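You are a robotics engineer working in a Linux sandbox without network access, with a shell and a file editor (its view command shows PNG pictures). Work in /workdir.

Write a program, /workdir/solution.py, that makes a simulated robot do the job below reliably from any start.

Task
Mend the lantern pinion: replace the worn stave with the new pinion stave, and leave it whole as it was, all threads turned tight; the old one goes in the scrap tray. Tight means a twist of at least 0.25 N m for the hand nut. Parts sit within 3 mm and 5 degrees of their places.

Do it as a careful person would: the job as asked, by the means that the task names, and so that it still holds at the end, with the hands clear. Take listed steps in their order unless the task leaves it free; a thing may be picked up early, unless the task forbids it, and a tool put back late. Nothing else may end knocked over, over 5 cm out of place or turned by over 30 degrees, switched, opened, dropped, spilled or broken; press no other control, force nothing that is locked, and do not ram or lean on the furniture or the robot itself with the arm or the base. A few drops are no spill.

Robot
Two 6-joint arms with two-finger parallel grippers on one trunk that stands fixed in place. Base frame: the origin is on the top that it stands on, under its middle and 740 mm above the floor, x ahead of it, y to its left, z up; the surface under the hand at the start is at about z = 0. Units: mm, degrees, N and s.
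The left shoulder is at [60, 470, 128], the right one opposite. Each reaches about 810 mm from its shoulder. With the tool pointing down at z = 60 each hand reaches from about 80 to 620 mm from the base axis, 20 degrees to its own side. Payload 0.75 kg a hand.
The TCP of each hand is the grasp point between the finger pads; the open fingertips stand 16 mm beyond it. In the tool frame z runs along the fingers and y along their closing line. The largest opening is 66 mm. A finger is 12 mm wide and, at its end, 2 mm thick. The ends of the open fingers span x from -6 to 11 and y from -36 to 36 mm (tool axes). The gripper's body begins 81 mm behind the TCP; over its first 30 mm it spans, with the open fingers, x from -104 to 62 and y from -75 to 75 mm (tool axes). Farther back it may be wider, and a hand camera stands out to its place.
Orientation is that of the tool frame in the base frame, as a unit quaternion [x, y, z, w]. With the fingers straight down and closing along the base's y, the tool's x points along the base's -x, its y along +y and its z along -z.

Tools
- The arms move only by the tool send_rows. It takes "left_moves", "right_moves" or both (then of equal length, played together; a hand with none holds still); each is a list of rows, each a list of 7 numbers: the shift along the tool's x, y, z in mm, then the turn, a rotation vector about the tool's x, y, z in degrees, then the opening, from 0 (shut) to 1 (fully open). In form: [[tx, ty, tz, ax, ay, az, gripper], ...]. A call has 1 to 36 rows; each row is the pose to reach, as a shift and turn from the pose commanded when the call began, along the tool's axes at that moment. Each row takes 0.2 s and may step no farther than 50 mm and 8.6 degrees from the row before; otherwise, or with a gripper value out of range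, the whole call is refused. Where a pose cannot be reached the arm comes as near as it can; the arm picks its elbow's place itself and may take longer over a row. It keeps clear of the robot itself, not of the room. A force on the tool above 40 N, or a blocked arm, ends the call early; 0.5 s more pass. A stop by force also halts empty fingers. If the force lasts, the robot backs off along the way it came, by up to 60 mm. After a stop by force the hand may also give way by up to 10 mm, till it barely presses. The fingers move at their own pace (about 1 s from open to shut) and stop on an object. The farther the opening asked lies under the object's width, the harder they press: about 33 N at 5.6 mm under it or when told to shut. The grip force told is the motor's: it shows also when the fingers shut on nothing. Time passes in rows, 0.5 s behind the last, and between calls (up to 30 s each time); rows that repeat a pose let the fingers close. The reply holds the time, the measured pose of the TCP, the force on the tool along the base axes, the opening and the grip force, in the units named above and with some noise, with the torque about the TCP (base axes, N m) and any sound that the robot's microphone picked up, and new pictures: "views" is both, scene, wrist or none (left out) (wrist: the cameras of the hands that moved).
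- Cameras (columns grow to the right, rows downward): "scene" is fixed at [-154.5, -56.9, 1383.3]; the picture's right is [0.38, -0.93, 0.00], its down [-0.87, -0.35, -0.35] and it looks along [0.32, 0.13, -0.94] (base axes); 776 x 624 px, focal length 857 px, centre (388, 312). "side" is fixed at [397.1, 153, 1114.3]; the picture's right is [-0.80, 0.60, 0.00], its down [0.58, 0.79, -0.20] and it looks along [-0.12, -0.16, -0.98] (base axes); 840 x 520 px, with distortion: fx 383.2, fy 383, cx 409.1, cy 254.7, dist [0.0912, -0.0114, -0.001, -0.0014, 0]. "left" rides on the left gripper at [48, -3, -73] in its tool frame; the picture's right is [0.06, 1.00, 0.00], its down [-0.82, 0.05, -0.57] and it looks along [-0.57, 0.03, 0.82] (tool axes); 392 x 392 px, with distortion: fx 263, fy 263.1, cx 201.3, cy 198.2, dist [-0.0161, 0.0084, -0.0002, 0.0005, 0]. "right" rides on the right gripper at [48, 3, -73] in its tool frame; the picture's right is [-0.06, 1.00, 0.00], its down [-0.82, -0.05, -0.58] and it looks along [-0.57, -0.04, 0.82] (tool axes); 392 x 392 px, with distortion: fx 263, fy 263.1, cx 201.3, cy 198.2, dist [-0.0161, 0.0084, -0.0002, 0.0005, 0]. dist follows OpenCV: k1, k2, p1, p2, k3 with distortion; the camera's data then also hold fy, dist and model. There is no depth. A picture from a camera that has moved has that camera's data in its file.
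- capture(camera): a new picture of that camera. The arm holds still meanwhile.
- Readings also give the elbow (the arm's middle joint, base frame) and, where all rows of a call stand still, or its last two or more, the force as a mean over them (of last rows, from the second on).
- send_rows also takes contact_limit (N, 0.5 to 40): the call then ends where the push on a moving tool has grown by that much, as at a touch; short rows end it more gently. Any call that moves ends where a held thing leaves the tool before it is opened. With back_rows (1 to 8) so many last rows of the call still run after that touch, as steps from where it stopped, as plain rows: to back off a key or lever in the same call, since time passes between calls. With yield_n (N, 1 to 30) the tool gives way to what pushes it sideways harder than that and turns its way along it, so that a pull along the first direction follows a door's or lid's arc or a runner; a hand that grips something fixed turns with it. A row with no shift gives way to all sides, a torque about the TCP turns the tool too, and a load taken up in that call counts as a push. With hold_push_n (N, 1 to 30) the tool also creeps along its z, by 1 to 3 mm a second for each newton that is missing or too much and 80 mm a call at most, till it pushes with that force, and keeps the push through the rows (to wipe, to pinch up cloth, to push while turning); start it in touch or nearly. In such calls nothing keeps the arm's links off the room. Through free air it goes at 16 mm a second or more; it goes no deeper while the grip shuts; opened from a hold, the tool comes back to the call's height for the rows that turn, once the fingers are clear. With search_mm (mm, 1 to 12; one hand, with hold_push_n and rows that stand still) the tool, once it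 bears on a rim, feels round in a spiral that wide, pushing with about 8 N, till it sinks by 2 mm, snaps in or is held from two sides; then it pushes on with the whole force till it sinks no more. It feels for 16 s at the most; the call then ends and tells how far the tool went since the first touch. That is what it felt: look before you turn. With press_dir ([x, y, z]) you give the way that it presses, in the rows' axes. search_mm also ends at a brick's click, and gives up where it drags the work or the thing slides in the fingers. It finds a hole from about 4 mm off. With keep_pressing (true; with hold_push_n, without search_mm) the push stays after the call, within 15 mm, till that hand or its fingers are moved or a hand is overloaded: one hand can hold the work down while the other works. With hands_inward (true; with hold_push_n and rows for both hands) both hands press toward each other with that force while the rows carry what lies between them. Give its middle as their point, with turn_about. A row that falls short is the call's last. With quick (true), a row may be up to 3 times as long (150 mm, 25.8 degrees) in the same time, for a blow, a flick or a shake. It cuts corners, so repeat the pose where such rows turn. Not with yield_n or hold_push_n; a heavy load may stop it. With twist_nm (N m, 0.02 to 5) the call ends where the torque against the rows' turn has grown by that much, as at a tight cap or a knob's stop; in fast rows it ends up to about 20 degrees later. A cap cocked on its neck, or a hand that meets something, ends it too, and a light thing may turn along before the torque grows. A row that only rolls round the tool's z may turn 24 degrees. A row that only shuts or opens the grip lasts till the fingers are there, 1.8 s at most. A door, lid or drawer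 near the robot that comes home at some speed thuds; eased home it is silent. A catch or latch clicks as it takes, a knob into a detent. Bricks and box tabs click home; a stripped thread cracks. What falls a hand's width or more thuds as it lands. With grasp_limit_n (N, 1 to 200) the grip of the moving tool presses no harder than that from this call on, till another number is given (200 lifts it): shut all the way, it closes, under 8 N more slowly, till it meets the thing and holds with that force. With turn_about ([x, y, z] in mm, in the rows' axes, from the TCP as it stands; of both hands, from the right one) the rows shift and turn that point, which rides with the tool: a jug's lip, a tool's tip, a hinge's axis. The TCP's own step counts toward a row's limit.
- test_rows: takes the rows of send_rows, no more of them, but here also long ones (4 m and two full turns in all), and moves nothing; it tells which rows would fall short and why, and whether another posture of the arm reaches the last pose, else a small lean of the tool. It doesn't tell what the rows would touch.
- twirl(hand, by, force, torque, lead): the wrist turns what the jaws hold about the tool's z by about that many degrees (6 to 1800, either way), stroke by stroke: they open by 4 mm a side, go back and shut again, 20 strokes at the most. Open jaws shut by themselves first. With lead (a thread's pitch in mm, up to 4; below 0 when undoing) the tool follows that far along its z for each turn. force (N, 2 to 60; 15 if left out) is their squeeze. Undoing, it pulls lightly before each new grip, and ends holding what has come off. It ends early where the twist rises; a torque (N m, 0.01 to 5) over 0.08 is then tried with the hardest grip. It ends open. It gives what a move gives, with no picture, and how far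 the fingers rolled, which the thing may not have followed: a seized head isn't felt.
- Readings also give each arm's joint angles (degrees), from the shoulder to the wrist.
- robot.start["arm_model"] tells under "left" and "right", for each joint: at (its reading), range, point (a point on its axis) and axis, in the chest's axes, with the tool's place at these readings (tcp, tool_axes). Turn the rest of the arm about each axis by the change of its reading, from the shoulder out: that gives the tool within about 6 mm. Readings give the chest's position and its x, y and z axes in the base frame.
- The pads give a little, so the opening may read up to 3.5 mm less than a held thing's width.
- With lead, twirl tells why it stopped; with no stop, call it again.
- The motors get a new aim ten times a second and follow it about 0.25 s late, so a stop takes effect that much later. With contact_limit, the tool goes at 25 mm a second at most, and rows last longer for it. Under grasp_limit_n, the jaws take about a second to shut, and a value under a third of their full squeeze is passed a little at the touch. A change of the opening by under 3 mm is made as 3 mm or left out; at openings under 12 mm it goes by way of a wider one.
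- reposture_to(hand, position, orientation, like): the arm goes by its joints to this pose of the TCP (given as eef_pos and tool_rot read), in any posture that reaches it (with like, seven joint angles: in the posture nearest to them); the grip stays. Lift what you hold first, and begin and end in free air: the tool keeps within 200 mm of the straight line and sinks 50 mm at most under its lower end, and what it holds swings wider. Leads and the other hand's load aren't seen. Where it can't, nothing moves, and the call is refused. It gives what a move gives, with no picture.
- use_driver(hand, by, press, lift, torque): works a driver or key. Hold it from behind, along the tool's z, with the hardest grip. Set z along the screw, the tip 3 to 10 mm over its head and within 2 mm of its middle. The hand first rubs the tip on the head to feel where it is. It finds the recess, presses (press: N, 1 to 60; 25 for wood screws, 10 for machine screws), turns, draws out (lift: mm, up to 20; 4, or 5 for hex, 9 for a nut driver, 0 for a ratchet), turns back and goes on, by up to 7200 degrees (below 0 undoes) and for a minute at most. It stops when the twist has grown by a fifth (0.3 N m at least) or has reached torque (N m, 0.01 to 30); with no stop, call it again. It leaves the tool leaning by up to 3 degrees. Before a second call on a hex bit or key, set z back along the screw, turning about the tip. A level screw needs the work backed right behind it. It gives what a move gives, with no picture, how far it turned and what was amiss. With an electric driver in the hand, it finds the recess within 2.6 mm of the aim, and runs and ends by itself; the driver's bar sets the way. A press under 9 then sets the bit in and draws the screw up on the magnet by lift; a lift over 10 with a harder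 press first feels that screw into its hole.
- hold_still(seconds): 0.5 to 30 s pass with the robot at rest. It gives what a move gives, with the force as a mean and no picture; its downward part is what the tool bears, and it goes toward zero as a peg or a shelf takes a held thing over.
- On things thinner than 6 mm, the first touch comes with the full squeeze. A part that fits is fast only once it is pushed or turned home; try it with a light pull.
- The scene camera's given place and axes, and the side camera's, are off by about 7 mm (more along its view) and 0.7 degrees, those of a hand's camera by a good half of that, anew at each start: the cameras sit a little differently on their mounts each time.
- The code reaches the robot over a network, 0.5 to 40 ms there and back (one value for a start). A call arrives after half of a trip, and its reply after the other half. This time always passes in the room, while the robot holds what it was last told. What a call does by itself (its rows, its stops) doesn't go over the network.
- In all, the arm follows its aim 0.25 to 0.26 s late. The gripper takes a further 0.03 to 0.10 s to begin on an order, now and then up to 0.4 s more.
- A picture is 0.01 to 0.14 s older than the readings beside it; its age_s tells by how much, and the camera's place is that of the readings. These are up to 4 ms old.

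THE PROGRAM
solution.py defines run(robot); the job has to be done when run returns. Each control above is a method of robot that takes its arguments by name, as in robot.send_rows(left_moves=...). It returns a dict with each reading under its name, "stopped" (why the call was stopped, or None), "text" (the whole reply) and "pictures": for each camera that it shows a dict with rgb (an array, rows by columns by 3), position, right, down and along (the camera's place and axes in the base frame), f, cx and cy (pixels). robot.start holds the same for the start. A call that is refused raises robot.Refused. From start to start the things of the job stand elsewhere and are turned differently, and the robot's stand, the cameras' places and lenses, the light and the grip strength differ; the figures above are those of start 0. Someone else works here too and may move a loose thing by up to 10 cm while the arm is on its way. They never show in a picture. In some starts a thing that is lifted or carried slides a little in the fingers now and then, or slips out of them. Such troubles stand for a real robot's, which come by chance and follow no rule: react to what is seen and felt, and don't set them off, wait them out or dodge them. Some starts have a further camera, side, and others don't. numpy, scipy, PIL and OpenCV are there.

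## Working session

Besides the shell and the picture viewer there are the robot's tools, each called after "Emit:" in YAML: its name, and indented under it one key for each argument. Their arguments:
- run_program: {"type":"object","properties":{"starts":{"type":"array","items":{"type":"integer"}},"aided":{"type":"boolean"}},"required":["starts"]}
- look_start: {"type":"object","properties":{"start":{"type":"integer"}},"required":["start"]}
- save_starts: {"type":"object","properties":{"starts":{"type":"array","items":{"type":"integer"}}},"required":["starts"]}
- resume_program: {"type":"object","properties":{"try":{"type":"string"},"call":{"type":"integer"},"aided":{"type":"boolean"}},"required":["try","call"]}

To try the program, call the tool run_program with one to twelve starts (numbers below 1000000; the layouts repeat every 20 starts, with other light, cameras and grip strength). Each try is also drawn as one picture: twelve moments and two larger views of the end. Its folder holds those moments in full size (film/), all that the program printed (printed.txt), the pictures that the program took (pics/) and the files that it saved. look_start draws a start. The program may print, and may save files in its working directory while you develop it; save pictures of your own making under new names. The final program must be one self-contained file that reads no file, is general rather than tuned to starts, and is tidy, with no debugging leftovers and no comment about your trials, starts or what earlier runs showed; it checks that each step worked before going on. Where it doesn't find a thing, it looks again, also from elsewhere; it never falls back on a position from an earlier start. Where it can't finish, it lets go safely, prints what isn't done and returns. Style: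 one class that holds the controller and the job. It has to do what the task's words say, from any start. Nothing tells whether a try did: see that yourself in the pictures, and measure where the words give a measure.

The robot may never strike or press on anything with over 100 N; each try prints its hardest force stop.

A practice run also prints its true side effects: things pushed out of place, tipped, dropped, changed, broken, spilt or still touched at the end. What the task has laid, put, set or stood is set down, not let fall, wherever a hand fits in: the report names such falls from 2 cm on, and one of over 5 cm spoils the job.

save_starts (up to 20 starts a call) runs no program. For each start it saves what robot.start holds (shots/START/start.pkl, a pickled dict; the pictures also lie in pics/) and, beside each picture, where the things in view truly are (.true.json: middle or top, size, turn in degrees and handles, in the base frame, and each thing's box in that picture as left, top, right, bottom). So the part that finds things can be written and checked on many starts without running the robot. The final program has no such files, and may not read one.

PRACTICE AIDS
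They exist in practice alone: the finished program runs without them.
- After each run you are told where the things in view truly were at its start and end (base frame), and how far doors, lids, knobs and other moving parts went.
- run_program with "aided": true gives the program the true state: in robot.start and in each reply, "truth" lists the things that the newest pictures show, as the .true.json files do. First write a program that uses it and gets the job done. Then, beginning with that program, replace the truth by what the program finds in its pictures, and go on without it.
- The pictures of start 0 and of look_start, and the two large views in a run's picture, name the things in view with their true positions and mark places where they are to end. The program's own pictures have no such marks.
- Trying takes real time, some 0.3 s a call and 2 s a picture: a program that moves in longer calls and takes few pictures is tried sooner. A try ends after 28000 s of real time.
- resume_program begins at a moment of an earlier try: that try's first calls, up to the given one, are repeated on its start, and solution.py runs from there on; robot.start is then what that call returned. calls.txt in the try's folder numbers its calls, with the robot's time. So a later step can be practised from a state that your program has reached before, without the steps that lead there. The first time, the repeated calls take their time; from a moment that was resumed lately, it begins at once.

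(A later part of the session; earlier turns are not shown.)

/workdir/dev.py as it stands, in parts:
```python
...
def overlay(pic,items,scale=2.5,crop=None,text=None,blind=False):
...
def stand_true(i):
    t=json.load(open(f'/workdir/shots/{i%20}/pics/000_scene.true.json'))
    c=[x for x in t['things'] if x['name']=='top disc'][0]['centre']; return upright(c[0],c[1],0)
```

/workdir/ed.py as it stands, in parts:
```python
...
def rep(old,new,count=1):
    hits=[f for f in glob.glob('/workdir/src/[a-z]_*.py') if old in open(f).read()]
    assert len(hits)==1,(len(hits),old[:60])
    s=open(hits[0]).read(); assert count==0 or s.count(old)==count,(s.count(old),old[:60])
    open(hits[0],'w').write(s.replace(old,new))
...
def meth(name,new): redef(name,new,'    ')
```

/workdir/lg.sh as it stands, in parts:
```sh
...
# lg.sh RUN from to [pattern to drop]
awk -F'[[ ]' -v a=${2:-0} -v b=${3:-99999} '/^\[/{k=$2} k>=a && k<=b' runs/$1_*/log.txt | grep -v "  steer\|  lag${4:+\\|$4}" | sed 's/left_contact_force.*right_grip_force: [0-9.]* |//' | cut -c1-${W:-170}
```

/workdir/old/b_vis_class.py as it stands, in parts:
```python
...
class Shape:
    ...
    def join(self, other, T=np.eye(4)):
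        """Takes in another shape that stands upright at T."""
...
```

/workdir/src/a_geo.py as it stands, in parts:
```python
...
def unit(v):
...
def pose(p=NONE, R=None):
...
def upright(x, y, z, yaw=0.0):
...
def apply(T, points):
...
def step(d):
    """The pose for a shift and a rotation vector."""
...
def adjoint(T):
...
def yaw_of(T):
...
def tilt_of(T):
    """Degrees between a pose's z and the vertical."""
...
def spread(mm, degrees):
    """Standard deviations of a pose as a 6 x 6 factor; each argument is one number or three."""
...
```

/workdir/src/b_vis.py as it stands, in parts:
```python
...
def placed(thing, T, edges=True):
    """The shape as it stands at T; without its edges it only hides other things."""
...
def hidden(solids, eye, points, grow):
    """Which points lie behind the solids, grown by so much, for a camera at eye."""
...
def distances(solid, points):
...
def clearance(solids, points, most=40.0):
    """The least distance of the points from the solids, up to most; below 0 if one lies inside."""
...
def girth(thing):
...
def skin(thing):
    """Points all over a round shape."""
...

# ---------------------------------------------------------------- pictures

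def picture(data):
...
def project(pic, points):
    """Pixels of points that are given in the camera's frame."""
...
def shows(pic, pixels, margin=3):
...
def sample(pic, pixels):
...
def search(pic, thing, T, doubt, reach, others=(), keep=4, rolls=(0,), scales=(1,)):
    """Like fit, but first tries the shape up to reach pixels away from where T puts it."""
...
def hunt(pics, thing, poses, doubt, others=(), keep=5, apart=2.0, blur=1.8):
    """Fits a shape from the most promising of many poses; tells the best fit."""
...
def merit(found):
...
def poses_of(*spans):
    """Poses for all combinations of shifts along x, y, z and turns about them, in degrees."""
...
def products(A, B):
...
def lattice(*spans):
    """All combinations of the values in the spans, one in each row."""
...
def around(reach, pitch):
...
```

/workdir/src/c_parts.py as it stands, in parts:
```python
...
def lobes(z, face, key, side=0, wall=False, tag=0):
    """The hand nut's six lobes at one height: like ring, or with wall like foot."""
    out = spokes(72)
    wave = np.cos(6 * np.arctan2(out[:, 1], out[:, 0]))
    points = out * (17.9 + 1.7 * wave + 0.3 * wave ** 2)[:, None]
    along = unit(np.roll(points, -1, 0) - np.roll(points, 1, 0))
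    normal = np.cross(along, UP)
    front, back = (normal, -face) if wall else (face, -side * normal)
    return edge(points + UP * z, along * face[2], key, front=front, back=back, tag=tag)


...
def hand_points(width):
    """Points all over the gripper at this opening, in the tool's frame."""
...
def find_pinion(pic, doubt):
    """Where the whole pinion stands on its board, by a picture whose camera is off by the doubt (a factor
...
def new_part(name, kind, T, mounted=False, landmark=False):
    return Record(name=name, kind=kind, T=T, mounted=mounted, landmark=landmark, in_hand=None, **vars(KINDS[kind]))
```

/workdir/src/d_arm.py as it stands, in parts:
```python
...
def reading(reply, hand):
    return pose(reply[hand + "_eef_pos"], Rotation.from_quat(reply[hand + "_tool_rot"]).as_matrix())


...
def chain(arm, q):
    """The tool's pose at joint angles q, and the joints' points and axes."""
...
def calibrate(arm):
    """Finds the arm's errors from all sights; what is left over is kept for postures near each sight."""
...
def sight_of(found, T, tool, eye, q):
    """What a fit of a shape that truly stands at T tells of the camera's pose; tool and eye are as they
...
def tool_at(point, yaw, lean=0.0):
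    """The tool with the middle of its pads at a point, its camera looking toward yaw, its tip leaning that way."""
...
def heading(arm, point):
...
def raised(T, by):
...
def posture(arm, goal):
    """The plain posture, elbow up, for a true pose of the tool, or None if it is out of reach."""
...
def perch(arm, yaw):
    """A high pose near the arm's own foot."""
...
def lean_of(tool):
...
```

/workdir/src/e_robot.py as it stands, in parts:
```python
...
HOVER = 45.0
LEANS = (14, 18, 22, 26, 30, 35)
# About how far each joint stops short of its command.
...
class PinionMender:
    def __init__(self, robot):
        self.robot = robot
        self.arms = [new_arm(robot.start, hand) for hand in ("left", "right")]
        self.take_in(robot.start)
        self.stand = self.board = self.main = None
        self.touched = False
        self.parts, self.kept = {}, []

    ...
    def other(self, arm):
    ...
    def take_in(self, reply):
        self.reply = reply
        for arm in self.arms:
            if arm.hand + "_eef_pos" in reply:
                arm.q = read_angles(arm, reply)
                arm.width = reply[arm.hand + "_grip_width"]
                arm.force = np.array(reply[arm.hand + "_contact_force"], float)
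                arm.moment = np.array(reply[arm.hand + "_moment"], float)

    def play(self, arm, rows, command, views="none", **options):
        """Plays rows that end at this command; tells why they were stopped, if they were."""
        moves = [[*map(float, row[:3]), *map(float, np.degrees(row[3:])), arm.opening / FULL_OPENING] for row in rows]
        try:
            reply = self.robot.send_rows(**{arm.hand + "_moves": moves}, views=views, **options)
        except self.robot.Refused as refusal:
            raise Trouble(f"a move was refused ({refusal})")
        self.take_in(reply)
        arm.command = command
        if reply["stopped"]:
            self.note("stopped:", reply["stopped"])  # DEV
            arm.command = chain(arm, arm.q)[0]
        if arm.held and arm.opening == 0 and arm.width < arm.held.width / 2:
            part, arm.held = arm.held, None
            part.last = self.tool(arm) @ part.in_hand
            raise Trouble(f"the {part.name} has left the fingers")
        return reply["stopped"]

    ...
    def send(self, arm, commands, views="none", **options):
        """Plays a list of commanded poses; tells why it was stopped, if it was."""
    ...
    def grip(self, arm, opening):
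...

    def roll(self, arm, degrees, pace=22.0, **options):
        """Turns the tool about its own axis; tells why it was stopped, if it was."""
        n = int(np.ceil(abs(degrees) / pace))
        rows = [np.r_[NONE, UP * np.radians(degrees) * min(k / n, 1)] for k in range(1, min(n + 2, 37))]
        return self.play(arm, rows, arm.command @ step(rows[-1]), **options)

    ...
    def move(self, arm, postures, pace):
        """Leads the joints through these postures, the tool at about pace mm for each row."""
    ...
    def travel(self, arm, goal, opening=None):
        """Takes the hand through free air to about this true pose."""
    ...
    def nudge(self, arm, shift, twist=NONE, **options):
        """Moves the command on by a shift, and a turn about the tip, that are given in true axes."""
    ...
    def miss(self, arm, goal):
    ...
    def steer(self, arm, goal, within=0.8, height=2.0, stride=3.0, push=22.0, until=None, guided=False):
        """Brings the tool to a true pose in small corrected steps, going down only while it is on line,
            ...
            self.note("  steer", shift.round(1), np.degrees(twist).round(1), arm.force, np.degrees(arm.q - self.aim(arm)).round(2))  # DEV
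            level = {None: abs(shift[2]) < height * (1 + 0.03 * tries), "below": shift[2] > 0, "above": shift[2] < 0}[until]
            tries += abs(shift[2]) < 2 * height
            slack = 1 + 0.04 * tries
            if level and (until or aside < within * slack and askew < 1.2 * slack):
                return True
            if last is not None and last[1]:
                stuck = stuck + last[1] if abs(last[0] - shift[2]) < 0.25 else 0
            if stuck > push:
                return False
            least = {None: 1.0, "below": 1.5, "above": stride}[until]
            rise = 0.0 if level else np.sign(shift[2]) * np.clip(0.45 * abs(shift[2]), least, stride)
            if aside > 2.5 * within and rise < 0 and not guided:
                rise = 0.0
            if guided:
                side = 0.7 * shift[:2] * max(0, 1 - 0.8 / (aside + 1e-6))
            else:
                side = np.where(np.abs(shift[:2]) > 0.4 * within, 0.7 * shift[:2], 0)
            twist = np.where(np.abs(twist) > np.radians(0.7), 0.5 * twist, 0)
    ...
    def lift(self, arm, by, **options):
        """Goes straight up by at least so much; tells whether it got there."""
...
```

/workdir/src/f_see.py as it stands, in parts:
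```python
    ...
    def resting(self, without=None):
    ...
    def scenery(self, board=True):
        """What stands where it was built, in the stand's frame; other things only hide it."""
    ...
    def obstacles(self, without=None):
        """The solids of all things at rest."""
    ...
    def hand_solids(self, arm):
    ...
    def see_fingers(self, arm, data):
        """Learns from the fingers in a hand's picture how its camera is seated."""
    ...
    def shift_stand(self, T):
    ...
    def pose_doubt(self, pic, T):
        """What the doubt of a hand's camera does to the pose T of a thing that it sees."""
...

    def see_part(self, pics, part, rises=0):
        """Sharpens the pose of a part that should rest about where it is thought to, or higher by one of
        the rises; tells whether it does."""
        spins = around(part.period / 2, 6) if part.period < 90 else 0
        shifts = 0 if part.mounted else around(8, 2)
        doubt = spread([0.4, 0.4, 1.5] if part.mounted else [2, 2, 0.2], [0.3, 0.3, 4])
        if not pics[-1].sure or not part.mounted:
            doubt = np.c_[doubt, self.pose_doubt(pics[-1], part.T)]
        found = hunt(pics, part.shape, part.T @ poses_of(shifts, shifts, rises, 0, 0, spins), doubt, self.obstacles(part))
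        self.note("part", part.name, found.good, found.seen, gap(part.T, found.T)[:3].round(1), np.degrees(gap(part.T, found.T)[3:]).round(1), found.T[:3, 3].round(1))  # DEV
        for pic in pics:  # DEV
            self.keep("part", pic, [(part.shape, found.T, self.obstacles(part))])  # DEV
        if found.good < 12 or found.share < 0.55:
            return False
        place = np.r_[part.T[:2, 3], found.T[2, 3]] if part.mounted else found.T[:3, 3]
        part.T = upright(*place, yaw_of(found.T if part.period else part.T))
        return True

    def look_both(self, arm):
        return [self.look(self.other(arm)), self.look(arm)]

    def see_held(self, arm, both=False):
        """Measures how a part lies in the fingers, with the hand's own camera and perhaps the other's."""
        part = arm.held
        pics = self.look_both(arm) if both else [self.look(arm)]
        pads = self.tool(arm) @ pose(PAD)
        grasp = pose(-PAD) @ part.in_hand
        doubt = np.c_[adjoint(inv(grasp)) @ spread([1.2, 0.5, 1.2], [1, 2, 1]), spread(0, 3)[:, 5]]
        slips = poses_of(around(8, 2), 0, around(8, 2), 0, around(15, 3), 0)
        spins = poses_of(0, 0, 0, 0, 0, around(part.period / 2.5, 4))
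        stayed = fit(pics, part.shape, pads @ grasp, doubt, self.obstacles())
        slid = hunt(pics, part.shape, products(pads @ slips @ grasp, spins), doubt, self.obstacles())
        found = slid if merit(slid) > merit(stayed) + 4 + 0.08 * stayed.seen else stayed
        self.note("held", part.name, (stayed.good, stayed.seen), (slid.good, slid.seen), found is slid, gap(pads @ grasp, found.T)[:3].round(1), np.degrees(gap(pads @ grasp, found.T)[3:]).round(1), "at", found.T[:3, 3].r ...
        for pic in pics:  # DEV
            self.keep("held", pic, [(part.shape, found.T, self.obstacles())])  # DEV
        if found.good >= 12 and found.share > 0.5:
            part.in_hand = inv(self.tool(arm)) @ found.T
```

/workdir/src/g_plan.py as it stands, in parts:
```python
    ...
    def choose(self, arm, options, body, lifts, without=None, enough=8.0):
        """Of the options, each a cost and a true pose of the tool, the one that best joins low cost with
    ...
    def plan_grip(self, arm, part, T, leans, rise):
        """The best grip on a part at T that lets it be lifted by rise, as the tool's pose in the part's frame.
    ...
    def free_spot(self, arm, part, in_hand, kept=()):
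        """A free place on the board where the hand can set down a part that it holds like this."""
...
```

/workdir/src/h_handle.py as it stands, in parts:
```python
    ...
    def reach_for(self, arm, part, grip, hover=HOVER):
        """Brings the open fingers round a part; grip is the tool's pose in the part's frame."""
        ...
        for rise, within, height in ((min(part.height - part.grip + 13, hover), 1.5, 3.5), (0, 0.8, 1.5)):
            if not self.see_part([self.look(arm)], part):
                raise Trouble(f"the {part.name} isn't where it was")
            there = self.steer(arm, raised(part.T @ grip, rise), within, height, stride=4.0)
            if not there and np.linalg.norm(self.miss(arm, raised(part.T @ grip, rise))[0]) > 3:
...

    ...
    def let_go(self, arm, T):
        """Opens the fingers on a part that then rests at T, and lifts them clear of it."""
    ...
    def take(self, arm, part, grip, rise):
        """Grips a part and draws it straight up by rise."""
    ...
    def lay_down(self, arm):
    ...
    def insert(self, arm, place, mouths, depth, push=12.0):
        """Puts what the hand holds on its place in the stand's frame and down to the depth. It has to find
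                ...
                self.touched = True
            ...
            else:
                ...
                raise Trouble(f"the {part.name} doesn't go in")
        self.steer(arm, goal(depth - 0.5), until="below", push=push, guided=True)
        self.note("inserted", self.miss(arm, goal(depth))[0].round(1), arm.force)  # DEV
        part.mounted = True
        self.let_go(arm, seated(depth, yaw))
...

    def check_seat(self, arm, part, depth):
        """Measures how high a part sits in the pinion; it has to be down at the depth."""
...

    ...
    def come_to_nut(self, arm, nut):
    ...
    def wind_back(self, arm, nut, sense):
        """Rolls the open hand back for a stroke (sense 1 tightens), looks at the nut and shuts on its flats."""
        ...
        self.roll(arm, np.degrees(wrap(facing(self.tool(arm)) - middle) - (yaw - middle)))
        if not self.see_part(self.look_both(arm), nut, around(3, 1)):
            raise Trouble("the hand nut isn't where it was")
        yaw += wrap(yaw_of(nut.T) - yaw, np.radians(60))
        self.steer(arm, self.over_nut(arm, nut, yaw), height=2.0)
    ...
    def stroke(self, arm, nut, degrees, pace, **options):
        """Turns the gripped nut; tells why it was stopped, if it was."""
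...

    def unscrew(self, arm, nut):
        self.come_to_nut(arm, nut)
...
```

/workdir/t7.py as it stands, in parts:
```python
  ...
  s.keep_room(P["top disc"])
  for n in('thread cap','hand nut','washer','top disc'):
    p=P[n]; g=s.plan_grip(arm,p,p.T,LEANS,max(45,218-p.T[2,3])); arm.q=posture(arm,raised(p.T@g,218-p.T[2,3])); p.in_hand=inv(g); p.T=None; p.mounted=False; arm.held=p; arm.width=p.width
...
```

```bash
cd /workdir; cp -r src old/src_017; cat > /tmp/e.py <<'EOF'
import sys; sys.path.insert(0,'/workdir')
from ed import *
# ---- talking
rep('''        self.touched = False
        self.parts, self.kept = {}, []''','''        self.touched = self.snapped = False
        self.parts, self.kept = {}, []''')
rep('''        arm.command = command
        if reply["stopped"]:
            self.note("stopped:", reply["stopped"])  # DEV
            arm.command = chain(arm, arm.q)[0]
        if arm.held and arm.opening == 0 and arm.width < arm.held.width / 2:
            part, arm.held = arm.held, None
            part.last = self.tool(arm) @ part.in_hand
            raise Trouble(f"the {part.name} has left the fingers")
''','''        arm.command = chain(arm, arm.q)[0] if reply["stopped"] else command
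        self.snapped |= "snap" in reply["text"]
        if arm.held and arm.width < arm.held.width / 2:
            part, arm.held = arm.held, None
            part.last = (self.tool(arm) @ part.in_hand)[:3, 3]
            raise Trouble(f"the {part.name} has left the fingers")
''')
rep('''    def roll(self, arm''','''    def relax(self, arm):
        """Takes the push off whatever the hand bears on."""
        self.send(arm, [arm.command @ step(gap(arm.command, chain(arm, arm.q)[0]) * k / 3) for k in (1, 2, 3)])

    def roll(self, arm''')
rep('''            least = {None: 1.0, "below": 1.5, "above": stride}[until]''','''            least = stride if stuck > 2 else {None: 1.0, "below": 1.5, "above": stride}[until]''')
rep('''            if stuck > push:
                return False''','''            if stuck > push or stuck and np.linalg.norm(arm.force) > 35:
                return False''')
rep('''        part, arm.held = arm.held, None
        part.T = T
        self.grip(arm, part.opening)''','''        self.relax(arm)
        part, arm.held = arm.held, None
        part.T = T
        self.grip(arm, part.opening)''')
rep('''    return Record(name=name, kind=kind, T=T, mounted=mounted, landmark=landmark, in_hand=None, **vars(KINDS[kind]))''',
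'''    return Record(name=name, kind=kind, T=T, mounted=mounted, landmark=landmark, in_hand=None, last=None, **vars(KINDS[kind]))


def rests(part):
    """The poses in which a part can lie about a point of a level surface, in all turns that differ."""
    flat = poses_of(0, 0, 0, 0, 0, np.arange(0, part.period or 1, 6 if part.period > 90 else 12))
    ways = [flat]
    if part.kind in ("cap", "nut", "disc"):
        ways.append(flat @ pose(UP * part.height, turn([np.pi, 0, 0])))
    if part.kind in ("cap", "stave"):
        turns = np.arange(0, 360, 24) if part.kind == "cap" else np.arange(0, 180, 6)
        ways.append(poses_of(0, 0, 0, 0, 0, turns) @ pose([-part.height / 2, 0, girth(part.shape)], turn([0, np.pi / 2, 0])))
    return np.concatenate(ways)


def middle_of(part, T):
    return apply(T, UP * part.height / 2)''')

# ---- seeing
meth('look','''
    def follow_stand(self, pic):
        """Finds where the stand has got to, if a hand's picture shows enough of it."""
        stand, doubt = self.scenery(board=False), self.pose_doubt(pic, self.stand)
        slide = spread(3, 1.5)[:, [0, 1, 5]]
        found = search(pic, stand, self.stand, np.c_[slide, doubt], 12)
        astray = found.seen >= 100 and found.share < 0.45
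        if astray:
            poses = self.stand @ poses_of(around(115, 4), around(115, 4), 0, 0, 0, around(30, 5))
            found = hunt([pic], stand, poses, np.c_[slide, doubt], apart=6.0, blur=2.5)
            self.note("stand astray", found.good, found.seen)  # DEV
        if found.good >= 60 and found.share > 0.6:
            self.touched = astray
            if astray or np.linalg.norm(found.moved[:3]) > 0.35:
                self.shift_stand(found.start @ step(slide @ found.moved[:3]))
            if astray:
                raise Trouble("the stand has been moved")

    def look(self, arm):
        """Takes a hand's picture and learns from the stand and the board in it where the hand truly is."""
        self.send(arm, [arm.command], views="wrist")
        pic, tool = picture(self.reply["pictures"][arm.hand]), self.tool(arm)
        self.seat(arm, pic)
        if len(arm.sights) >= 4:
            found = fit([pic], self.scenery(board=False), self.stand, self.pose_doubt(pic, self.stand))
            if self.touched or found.seen >= 100 and found.share < 0.45:
                self.follow_stand(pic)
        doubt = self.pose_doubt(pic, self.stand)
        if arm.sights:
            found = search(pic, self.scenery(), self.stand, doubt, 15 if len(arm.sights) < 4 else 6)
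        else:
            found = search(pic, self.scenery(), self.stand, doubt, 54, rolls=(-5, 0, 5), scales=(0.92, 1, 1.08))
        pic.sure = found.good >= 40 and found.share > 0.6 and not self.touched
        if pic.sure:
            arm.sights.append(sight_of(found, self.stand, tool, pic.eye, arm.q))
            calibrate(arm)
            self.seat(arm, pic)
        self.note("look", arm.hand, found.good, found.seen, "moved", gap(tool, self.tool(arm))[:3].round(2), "strain", round(np.linalg.norm(found.moved), 1))  # DEV
        self.keep("look", pic, [(self.scenery(), self.stand)])  # DEV
        return pic
''')
meth('see_part','''
    def see_part(self, pics, part, rises=0):
        """Sharpens the pose of a part that should rest about where it is thought to, or higher by one of
        the rises; tells whether it does."""
        level = pose(part.T[:3, 3])
        rest, lying = pose(NONE, part.T[:3, :3]), tilt_of(part.T) > 45
        spins = around(30, 6) if part.period == 60 else around(12, 4) if lying else 0
        shifts = 0 if part.mounted else around(8, 2)
        doubt = adjoint(inv(rest)) @ spread([0.4, 0.4, 1.5] if part.mounted else [2, 2, 0.2], [0.3, 0.3, 4])
        if not pics[-1].sure or not part.mounted:
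            doubt = np.c_[doubt, self.pose_doubt(pics[-1], part.T)]
        found = hunt(pics, part.shape, level @ poses_of(shifts, shifts, rises, 0, 0, spins) @ rest, doubt, self.obstacles(part))
        self.note("part", part.name, found.good, found.seen, gap(part.T, found.T)[:3].round(1), np.degrees(gap(part.T, found.T)[3:]).round(1), found.T[:3, 3].round(1))  # DEV
        for pic in pics:  # DEV
            self.keep("part", pic, [(part.shape, found.T, self.obstacles(part))])  # DEV
        if found.good < 12 or found.share < 0.55:
            return False
        place = np.r_[part.T[:2, 3], found.T[2, 3]] if part.mounted else found.T[:3, 3]
        part.T = upright(*place, yaw_of(found.T @ inv(rest)) if part.period or lying else 0) @ rest
        return True

    def confirm(self, pics, part, rises=0):
        """Like see_part, but a part that isn't there counts as lost."""
        if not self.see_part(pics, part, rises):
            part.last, part.T = part.T[:3, 3], None
            raise Trouble(f"the {part.name} isn't where it was")

    def ground(self, places):
        """The points of the highest surface over these level places."""
        on_board = (np.abs(apply(inv(self.board), np.c_[places, np.zeros(len(places))])[:, :2] - [54.3, 0]) < [174, 468]).all(1)
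        points = np.c_[places, BOARD_TOP * on_board]
        for solid in self.obstacles():
            top = apply(solid[0], UP * solid[2])[2]
            over = distances(solid, np.c_[places, np.full(len(places), top - 1)]) < 0
            points[over, 2] = np.maximum(points[over, 2], top)
        return points

    def spy(self, pic, part):
        """The best fit of a part anywhere in a hand's picture, and whether it then sits in the pinion."""
        places = self.ground(pic.eye[:2, 3] + lattice(around(420, 4), around(420, 4)))
        pixels = project(pic, apply(inv(pic.eye), places + UP * 8))
        places = places[shows(pic, pixels, 8) & ~hidden(self.obstacles(), pic.eye[:3, 3], places + UP * 8, 2.0)
                        & (np.linalg.norm(places - pic.eye[:3, 3], axis=1) < 480)]
        lying = products(np.array([pose(place) for place in places]), rests(part))
        seats = [(lying, False)]
        if part.kind == "stave":
            seats.append((np.array([self.board @ pose(hole) for hole in HOLDER_HOLES]), False))
            seats.append((np.array([self.stand @ pose(self.socket)]), True)) if self.socket is not None else None
        elif part.kind in STACK:
            heights = np.arange(part.seat, SHAFT_TOP + 1, 1.5)
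            seats.append((self.stand @ poses_of(0, 0, heights, 0, 0, np.arange(0, part.period or 1, 6)), True))
        fits = []
        for poses, mounted in seats:
            doubt = spread(1.5, 1.0) if mounted else spread(2.5, 4.0)
            fits.append((hunt([pic], part.shape, poses, doubt, self.obstacles(), keep=8, apart=6.0, blur=2.2), mounted))
            self.note("spy", part.name, mounted, fits[-1][0].good, fits[-1][0].seen, fits[-1][0].T[:3, 2:].T.round(1))  # DEV
            self.keep("spy", pic, [(part.shape, fits[-1][0].T, self.obstacles())])  # DEV
        return max(fits, key=lambda each: merit(each[0]) + 4 * each[1])
''')
rep('''        self.stand = self.board = self.main = None''','''        self.stand = self.board = self.main = self.socket = None''')

# ---- handling
rep('''            if not self.see_part([self.look(arm)], part):
                raise Trouble(f"the {part.name} isn't where it was")
''','''            self.confirm([self.look(arm)], part)
''')
rep('''        if not self.see_part([self.look(arm)], part):
            raise Trouble(f"the {part.name} isn't where it was set down")
''','''        self.confirm([self.look(arm)], part)
''')
rep('''        if not self.see_part(self.look_both(arm), nut, around(3, 1)):
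            raise Trouble("the hand nut isn't where it was")
''','''        self.confirm(self.look_both(arm), nut, around(3, 1))
''')
rep('''        if not self.see_part([self.view(arm, tray.T[:3, 3], 20, 230, 0)], tray):
            raise Trouble("the scrap tray isn't where it was")
''','''        self.confirm([self.view(arm, tray.T[:3, 3], 20, 230, 0)], tray)
''')
rep('''        self.steer(arm, goal(depth - 0.5), until="below", push=push, guided=True)''',
'''        self.steer(arm, goal(depth - 0.5), until="below", push=push, guided=True)
        if part.kind == "cap":
            self.press_home(arm)''')
rep('''    def check_seat(''','''    def press_home(self, arm):
        """Pushes straight down till the push fit snaps, or as hard as the arm may."""
        start = self.tool(arm)
        for _ in range(24):
            if self.snapped or np.linalg.norm(arm.force) > 35:
                break
            shift = self.miss(arm, start)[0][:2]
            if self.nudge(arm, np.r_[0.7 * shift * (np.hypot(*shift) > 0.8), -2.5]):
                break

    def check_seat(''')
rep('''    def unscrew(self, arm, nut):''','''    def twist(self, arm):
        """The torque with which the hand turns about its own axis, in N m."""
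        return -arm.moment @ chain(arm, arm.q)[0][:3, 2]

    def screw_down(self, arm, nut):
        self.come_to_nut(arm, nut)
        for _ in range(16):
            room = self.wind_back(arm, nut, 1)
            if nut.T[2, 3] > THREAD_TOP - 1.5:
                self.nudge(arm, -4 * UP)
            free = np.clip((nut.T[2, 3] - nut.seat - 1.5) / PITCH * 360, 0, room)
            if free > 20:
                self.stroke(arm, nut, free, 22.0)
                room -= free
            while room > 55:
                turn = min(room - 40, 100)
                room -= turn
                if self.stroke(arm, nut, turn, 3.0, twist_nm=0.12) or self.twist(arm) > 0.3:
                    for _ in range(20):
                        self.stroke(arm, nut, 1.5, 1.5)
                        room -= 1.5
                        if self.twist(arm) > TIGHT:
                            self.relax(arm)
                            self.grip(arm, nut.opening)
                            self.lift(arm, 18, stride=4.0)
                            self.check_seat(arm, nut, nut.seat)
                            return
        self.grip(arm, nut.opening)
        self.lift(arm, 18, stride=4.0)
        raise Trouble("the hand nut doesn't come tight")

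    def unscrew(self, arm, nut):''')
rep('''LEANS = (14,''','''# The twist that is read, friction included, when the hand nut is safely tight, in N m.
TIGHT = 0.52
LEANS = (14,''')
EOF
python3 /tmp/e.py; cat > src/i_job.py <<'EOF'
    # ------------------------------------------------------------ finding

    def locate(self):
        """Finds the pinion with the fixed cameras, else with those of the hands."""
        pictures = self.robot.start["pictures"]
        fixed = [name for name in pictures if name not in ("left", "right")]
        for yaw in (None, 0, 35, 70):
            if yaw is not None:
                for arm in self.arms:
                    inward = -np.sign(arm.points[0, 1]) * np.radians(yaw)
                    self.move(arm, [posture(arm, perch(arm, inward))], 28.0)
                    if yaw == 70:
                        break
                pictures = {name: self.robot.capture(camera=name)["pictures"][name] for name in pictures}
            found = [find_pinion(picture(pictures[name]), spread([6, 6, 12], 0.6)) for name in fixed]
            if yaw is not None and not any(found):
                found = [find_pinion(picture(pictures[arm.hand]), spread(6, 4)) for arm in self.arms]
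            if any(found):
                places, variances = zip(*filter(None, found))
                moves = [gap(places[0], T) for T in places]
                return places[0] @ step(np.average(moves, 0, 1 / np.array(variances)))
        raise Trouble("the pinion is nowhere to be seen")

    def furnish(self, stand):
        """Sets out the parts of a pinion whose stand has this pose."""
        self.stand = self.board = stand
        for name, kind in zip(("thread cap", "hand nut", "washer", "top disc"), STACK):
            self.parts[name] = new_part(name, kind, stand @ pose(UP * KINDS[kind].seat), True, kind == "disc")
        for k, socket in enumerate(SOCKETS):
            self.parts[f"stave {k + 1}"] = new_part(f"stave {k + 1}", "stave", stand @ pose(socket), True, True)
        for name, kind, end in (("new stave", "stave", -1), ("scrap tray", "tray", 1)):
            self.parts[name] = new_part(name, kind, None)
            self.parts[name].last = apply(stand, [0, 250 * end, 0])
        self.main = self.nearest(stand[:3, 3])

    def nearest(self, point):
        return min(self.arms, key=lambda arm: np.linalg.norm(arm.points[0, :2] - point[:2]))

    def park(self, arm):
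        self.travel(arm, perch(arm, 0.0))

    def view(self, arm, point, back, z, lean):
        """Looks toward a point from so far back, at the height z."""
        yaw = heading(arm, point)
        goal = tool_at([*(point[:2] - back * np.array([np.cos(yaw), np.sin(yaw)])), z], yaw, np.radians(lean))
        if clearance(self.hand_solids(self.other(arm)), apply(goal, hand_points(FULL_OPENING))) < 25:
            self.park(self.other(arm))
        self.travel(arm, goal, None if arm.held else FULL_OPENING)
        return self.look(arm)

    def learn_arms(self):
        for arm in (self.other(self.main), self.main):
            if not arm.finger_sights:
                self.see_fingers(arm, self.robot.start["pictures"][arm.hand])
            for back, z, lean in ((170, 260, 12), (110, 270, 22), (200, 220, 22), (185, 150, 40)):
                self.view(arm, self.stand[:3, 3], back, z, lean)
            if len(arm.sights) < 3:
                raise Trouble(f"the {arm.hand} hand's camera doesn't find the pinion")

    def find(self, part):
        """Looks for a part all over the board, beginning where it was last."""
        points = apply(self.board, lattice([-30, 130], [-330, -110, 110, 330], 0))
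        points = [part.last, *sorted(points, key=lambda point: np.linalg.norm(point - part.last))]
        for point in points:
            for arm in sorted(self.arms, key=lambda arm: arm is not self.nearest(point)):
                reach = np.linalg.norm(arm.points[0, :2] - point[:2])
                if reach > 680:
                    continue
                found, mounted = self.spy(self.view(arm, point, min(140, reach - 190), 250, 8 if reach > 330 else -10), part)
                if found.good >= 16 and found.share > 0.65:
                    part.mounted = mounted
                    part.T = min(products(poses_of(0, 0, 0, 0, 0, np.arange(0, 360, 1.0)), rests(part)),
                                 key=lambda rest: np.abs(rest[:3, :3] - found.T[:3, :3]).sum())
                    part.T[:3, 3] += middle_of(part, found.T) - middle_of(part, part.T)
                    if mounted:
                        part.T[:2, 3] = apply(self.stand, self.socket if part.kind == "stave" else NONE)[:2]
                    self.note("found", part.name, mounted, part.T[:3, 2:].T.round(1))  # DEV
                    return
        raise Trouble(f"the {part.name} is nowhere to be seen")

    def lost(self):
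        return [part for part in self.parts.values() if part.T is None and not any(arm.held is part for arm in self.arms)]

    # ------------------------------------------------------------ the job

    def keep_room(self):
        """Few places on the board are wide enough for the top disc, so one is kept free for it."""
        disc = self.parts["top disc"]
        spot = self.free_spot(self.main, disc, inv(tool_at(UP * disc.grip, 0, np.radians(LEANS[0]))))
        self.kept = placed(disc.shape, spot).solids

    def remove(self, name):
        """Takes a part off the shaft and sets it down on the board."""
        arm, part = self.main, self.parts[name]
        if part.T is not None and part.mounted:
            if part.kind == "nut":
                self.unscrew(arm, part)
            rise = SHAFT_TOP + 12 - part.T[2, 3]
            self.take(arm, part, self.plan_grip(arm, part, part.T, LEANS, max(rise, HOVER)), rise)
        if arm.held:
            self.lay_down(arm)

    def find_worn(self):
        """The worn stave is much darker than the others."""
        staves = [part for part in self.resting() if part.kind == "stave" and part.mounted]
        shades = []
        for arm in self.arms:
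            pic = self.view(arm, self.stand[:3, 3], 130, 240, 20)
            row = []
            for stave in staves:
                front = unit((pic.eye[:3, 3] - stave.T[:3, 3]) * [1, 1, 0])
                points = stave.T[:3, 3] + np.vstack([8.5 * front + np.outer([58, 62, 66, 70], UP), 6 * front + np.outer([77, 80, 83], UP)])
                pixels = project(pic, apply(inv(pic.eye), points))
                seen = shows(pic, pixels) & ~hidden(self.obstacles(stave), pic.eye[:3, 3], points, 1.0)
                row.append(np.median(sample(pic, pixels[seen])[:, 0]) if seen.sum() > 1 else np.nan)
            shades.append(np.array(row) / np.nanmedian(row))
        shades = np.ma.masked_invalid(shades).mean(0).filled(1.0)
        self.note("shades", shades)  # DEV
        if shades.min() > 0.7 * np.sort(shades)[1]:
            raise Trouble("the worn stave can't be told from the others")
        worn = staves[shades.argmin()]
        self.socket = (inv(self.stand) @ worn.T)[:3, 3]
        self.parts["worn stave"] = self.parts.pop(worn.name)
        worn.name, worn.landmark = "worn stave", False

    def in_tray(self, part):
        at = apply(inv(self.parts["scrap tray"].T), middle_of(part, part.T))
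        return bool((np.abs(at) < [52, 72, 30]).all())

    def scrap(self):
        """Draws the worn stave and lays it in the tray."""
        worn, tray = self.parts["worn stave"], self.parts["scrap tray"]
        arm = self.nearest(tray.T[:3, 3])
        if not arm.held:
            if self.in_tray(worn):
                return
            self.view(self.other(arm), self.stand[:3, 3], 230, 220, 25)
            self.take(arm, worn, self.plan_grip(arm, worn, worn.T, (45, 50, 40, 55, 35, 30), HOVER), 24)
        self.see_held(arm)
        self.confirm([self.view(arm, tray.T[:3, 3], 20, 230, 0)], tray)
        options = []
        for yaw in yaw_of(tray.T) + np.radians(np.arange(0, 360, 15)):
            for lean in range(-50, 1, 5):
                tool = tool_at(NONE, yaw, np.radians(lean))
                points = apply(tool @ worn.in_hand, skin(worn.shape))
                middle = middle_of(worn, tool @ worn.in_hand)
                tool = pose([*tray.T[:2, 3], BOARD_TOP] - np.r_[middle[:2], points[:, 2].min() - TRAY_FLOOR]) @ tool
                options.append(((middle[2] - points[:, 2].min()) / 3 + 3 * abs(np.cos(yaw - yaw_of(tray.T))), tool))
        goal = self.choose(arm, options, hand_points(worn.opening), (0, 25, 60))
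        self.travel(arm, raised(goal, 55))
        self.look(arm)
        self.steer(arm, goal, within=3.0, until="below", push=8.0, stride=5.0)
        T = self.tool(arm) @ worn.in_hand
        self.note("scrap", T[:3, 3].round(1), tilt_of(T))  # DEV
        worn.last = middle_of(worn, T)
        self.let_go(arm, None)
        self.find(worn)
        if not self.in_tray(worn):
            raise Trouble("the worn stave isn't in the tray")

    def mount(self, name):
        """Picks a part up and puts it in the pinion."""
        part = self.parts[name]
        place = self.socket if part.kind == "stave" else NONE
        mouths = [part.mouth] + [TENON_TOP] * (part.kind == "disc")
        depth = THREAD_TOP if part.kind == "nut" else part.seat
        arm = next((arm for arm in self.arms if arm.held is part), None)
        if arm is None:
            if part.mounted and part.T[2, 3] < depth + 1.6:
                return
            arm = self.nearest(part.T[:3, 3]) if part.kind == "stave" else self.main
            if part.T[2, 2] < 0.9:
                raise Trouble(f"the {part.name} has fallen over")
            seat = self.stand @ upright(*place[:2], depth)
            lean = lean_of(self.plan_grip(arm, part, seat, LEANS, mouths[0] + 18 - depth))
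            rise = mouths[0] + 12 - part.T[2, 3] if part.mounted else 22
            self.take(arm, part, self.plan_grip(arm, part, part.T, (lean,), HOVER), rise)
        self.snapped = False
        self.insert(arm, place, mouths, depth)
        if part.kind == "cap" and not self.snapped:
            part.T[2, 3] += 2
            raise Trouble("the thread cap hasn't snapped on")

    def attempt(self, action, *arguments):
        """Does a step; where that goes wrong, looks for what is lost and tries again."""
        for left in reversed(range(5)):
            try:
                for part in self.lost():
                    self.find(part)
                return action(*arguments)
            except Trouble as trouble:
                print(f"Trouble: {trouble}")
                self.trouble(trouble)  # DEV
                if not left:
                    raise
            for arm in self.arms:
                if not arm.held and arm.opening == 0:
                    self.relax(arm)
                    self.grip(arm, min(FULL_OPENING, arm.width + 20))

    def steps(self):
        return [("learning where the hands are", self.learn_arms), ("making room", self.keep_room),
                *[(f"taking off the {name}", self.remove, name) for name in ("thread cap", "hand nut", "washer", "top disc")],
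                ("finding the worn stave", self.find_worn), ("scrapping the worn stave", self.scrap),
                *[(f"putting in the {name}", self.mount, name) for name in ("new stave", "top disc", "washer", "hand nut")],
                ("tightening the hand nut", lambda: self.screw_down(self.main, self.parts["hand nut"])),
                ("putting on the thread cap", self.mount, "thread cap")]

    def mend(self, first=0):
        steps = self.steps()[first:]
        try:
            if self.stand is None:
                self.furnish(self.locate())
                self.learn_arms()
                steps.pop(0)
            while steps:
                self.attempt(*steps[0][1:])
                steps.pop(0)
                self.mark(len(self.steps()) - len(steps))  # DEV
            print("The pinion is mended.")
        except Trouble as trouble:
            print(f"Stopped, as {trouble}. Not done: {'; '.join(step[0] for step in steps)}.")
        for arm in self.arms:
            try:
                if arm.held:
                    self.lay_down(arm)
                self.park(arm)
            except Trouble as trouble:
                print(f"The {arm.hand} hand isn't clear, as {trouble}.")


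def run(robot):
    PinionMender(robot).mend()
EOF
cat > harness.py <<'EOF'
"""dev harness: logging, overlays, checkpoints"""
from dev import *
import traceback
STD=('_eef','_tool_rot','joint','elbow','chest','moment','contact_force','grip_width','grip_force')
class Spy:
    def __init__(s,robot,job): s.r=robot; s.job=job; s.start=robot.start; s.Refused=robot.Refused
    def __getattr__(s,n):
        def f(**a):
            j=s.job; j.calls+=1; r=getattr(s.r,n)(**a)
            if r.get('truth') and r.get('pictures'):
                j.truth=r['truth']
                with open('truth.txt','a') as f: f.write(f"[{j.calls}] "+'; '.join(f"{t['name']} {t['centre']} {t.get('yaw')} {t.get('tilt')}" for t in r['truth'] if 'centre' in t)+'\n')
            odd=[l for l in r['text'].split('\n') if not any(x in l for x in STD) and not l.startswith('t:') and l.strip()]
            if odd and n!='capture' and (r.get('stopped') or not r.get('pictures') or 'heard' in r['text']):
                j.note('SAID',n,{k:v for k,v in a.items() if 'moves' not in k},' | '.join(odd))
            with open('raw.pkl','ab') as f: pickle.dump((j.calls,n,a,{k:v for k,v in r.items() if k not in('pictures','truth')},{x.hand:x.command for x in j.arms}),f)
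            return r
        return f
class Dev(PinionMender):
    calls=0; nk=0; ntr=0; most=8
    def __init__(self,robot): super().__init__(Spy(robot,self))
    def note(self,*w):
        with open('log.txt','a') as f: f.write(f"[{self.calls} {self.reply.get('t',0):.0f}s] "+' '.join(str(x) for x in w)+'\n')
        if w[0] in('held','part','found'): self.tru(w[1])
    def trouble(self,t):
        self.note('TROUBLE',t); self.ntr+=1; print('  at call',self.calls); self.mark(f't{self.ntr}')
        if self.ntr>=self.most: raise KeyboardInterrupt
    def tru(self,name):
        p=self.parts.get(name); tn={'washer':'thick washer','new stave':'pinion stave'}.get(name,name)
        c=[t for t in getattr(self,'truth',[]) if t['name']==tn and 'centre' in t]
        T=p.T if p.T is not None else next((self.tool(a)@p.in_hand for a in self.arms if a.held is p),None)
        if c and T is not None:
            m=apply(T,UP*p.height/2); t=min(c,key=lambda t:np.linalg.norm(m-t['centre']))
            with open('log.txt','a') as f: f.write(f"      true {t['centre']} yaw {t.get('yaw')} tilt {t.get('tilt')}\n")
    def keep(self,name,pic,items):
        os.makedirs('ov',exist_ok=True); self.nk+=1; b=f'ov/{self.calls:04d}_{self.nk:03d}_{name}'
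        cv2.imwrite(b+'.jpg',overlay(pic,items,2 if pic.size[0]<500 else 1,text=f'{self.calls} {name}'),[1,90])
        pickle.dump((dict(rgb=pic.rgb,f=pic.f,centre=pic.centre,dist=pic.dist,eye=pic.eye,blind=pic.blind,solids=pic.solids),
            {k:(p.T,getattr(p,'in_hand',None)) for k,p in self.parts.items()},self.stand,{a.hand:(self.tool(a),a.width) for a in self.arms},[it[1] for it in items],
            self.state() if name in('look',) else None,pic.arm.hand),open(b+'.pkl','wb'))
    def state(self): return {k:v for k,v in self.__dict__.items() if k not in('robot','reply')}
    def mark(self,name):
        d={k:v for k,v in self.__dict__.items() if k!='robot'}
        pickle.dump(d,open(f'mark_{name}.pkl','wb')); self.note('MARK',name,'call',self.calls)
    @classmethod
    def load(cls,robot,run,name):
        s=cls.__new__(cls); s.__dict__.update(pickle.load(open(glob.glob(f'/workdir/runs/{run}*/mark_{name}.pkl')[0],'rb'))); s.robot=Spy(robot,s); s.ntr=0
        for p in s.parts.values(): p.__dict__.update(vars(KINDS[p.kind]))
        return s
    def go(self,first=0):
        try: self.mend(first)
        except KeyboardInterrupt: print('too many troubles')
        except Exception: print(traceback.format_exc())
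def repic(d):
    pic=picture(dict(rgb=d['rgb'],f=d['f'][0],fy=d['f'][1],cx=d['centre'][0]+.5,cy=d['centre'][1]+.5,dist=d['dist'],position=d['eye'][:3,3],right=d['eye'][:3,0],down=d['eye'][:3,1],along=d['eye'][:3,2]))
    pic.blind=d['blind']; pic.solids=d.get('solids',[]); return pic
def at(run,call):
    """the job and the picture as they were at a look"""
    f=sorted(glob.glob(f'/workdir/runs/{run}*/ov/{call:04d}_*_look.pkl'))[0]; d=pickle.load(open(f,'rb'))
    s=PinionMender.__new__(PinionMender); s.__dict__.update(d[5]); s.reply={}
    for p in s.parts.values(): p.__dict__.update(vars(KINDS[p.kind]))
    s.note=lambda *w:print(*w); pic=repic(d[0]); pic.arm=[a for a in s.arms if a.hand==d[6]][0]; pic.sure=True
    return s,pic
EOF
cat > solution.py <<'EOF'
import sys; sys.path.insert(0,'/workdir')
from harness import *
def run(robot):
    s=Dev(robot)
    s.steps=lambda f=s.steps: f()[:2]
    s.mark=lambda n: None
    s.state=lambda: {k:v for k,v in s.__dict__.items() if k not in('robot','reply','steps','mark','state')}
    s.go()
EOF
python3 -c "
from harness import *
print('ok')"
```

```text
ok
```

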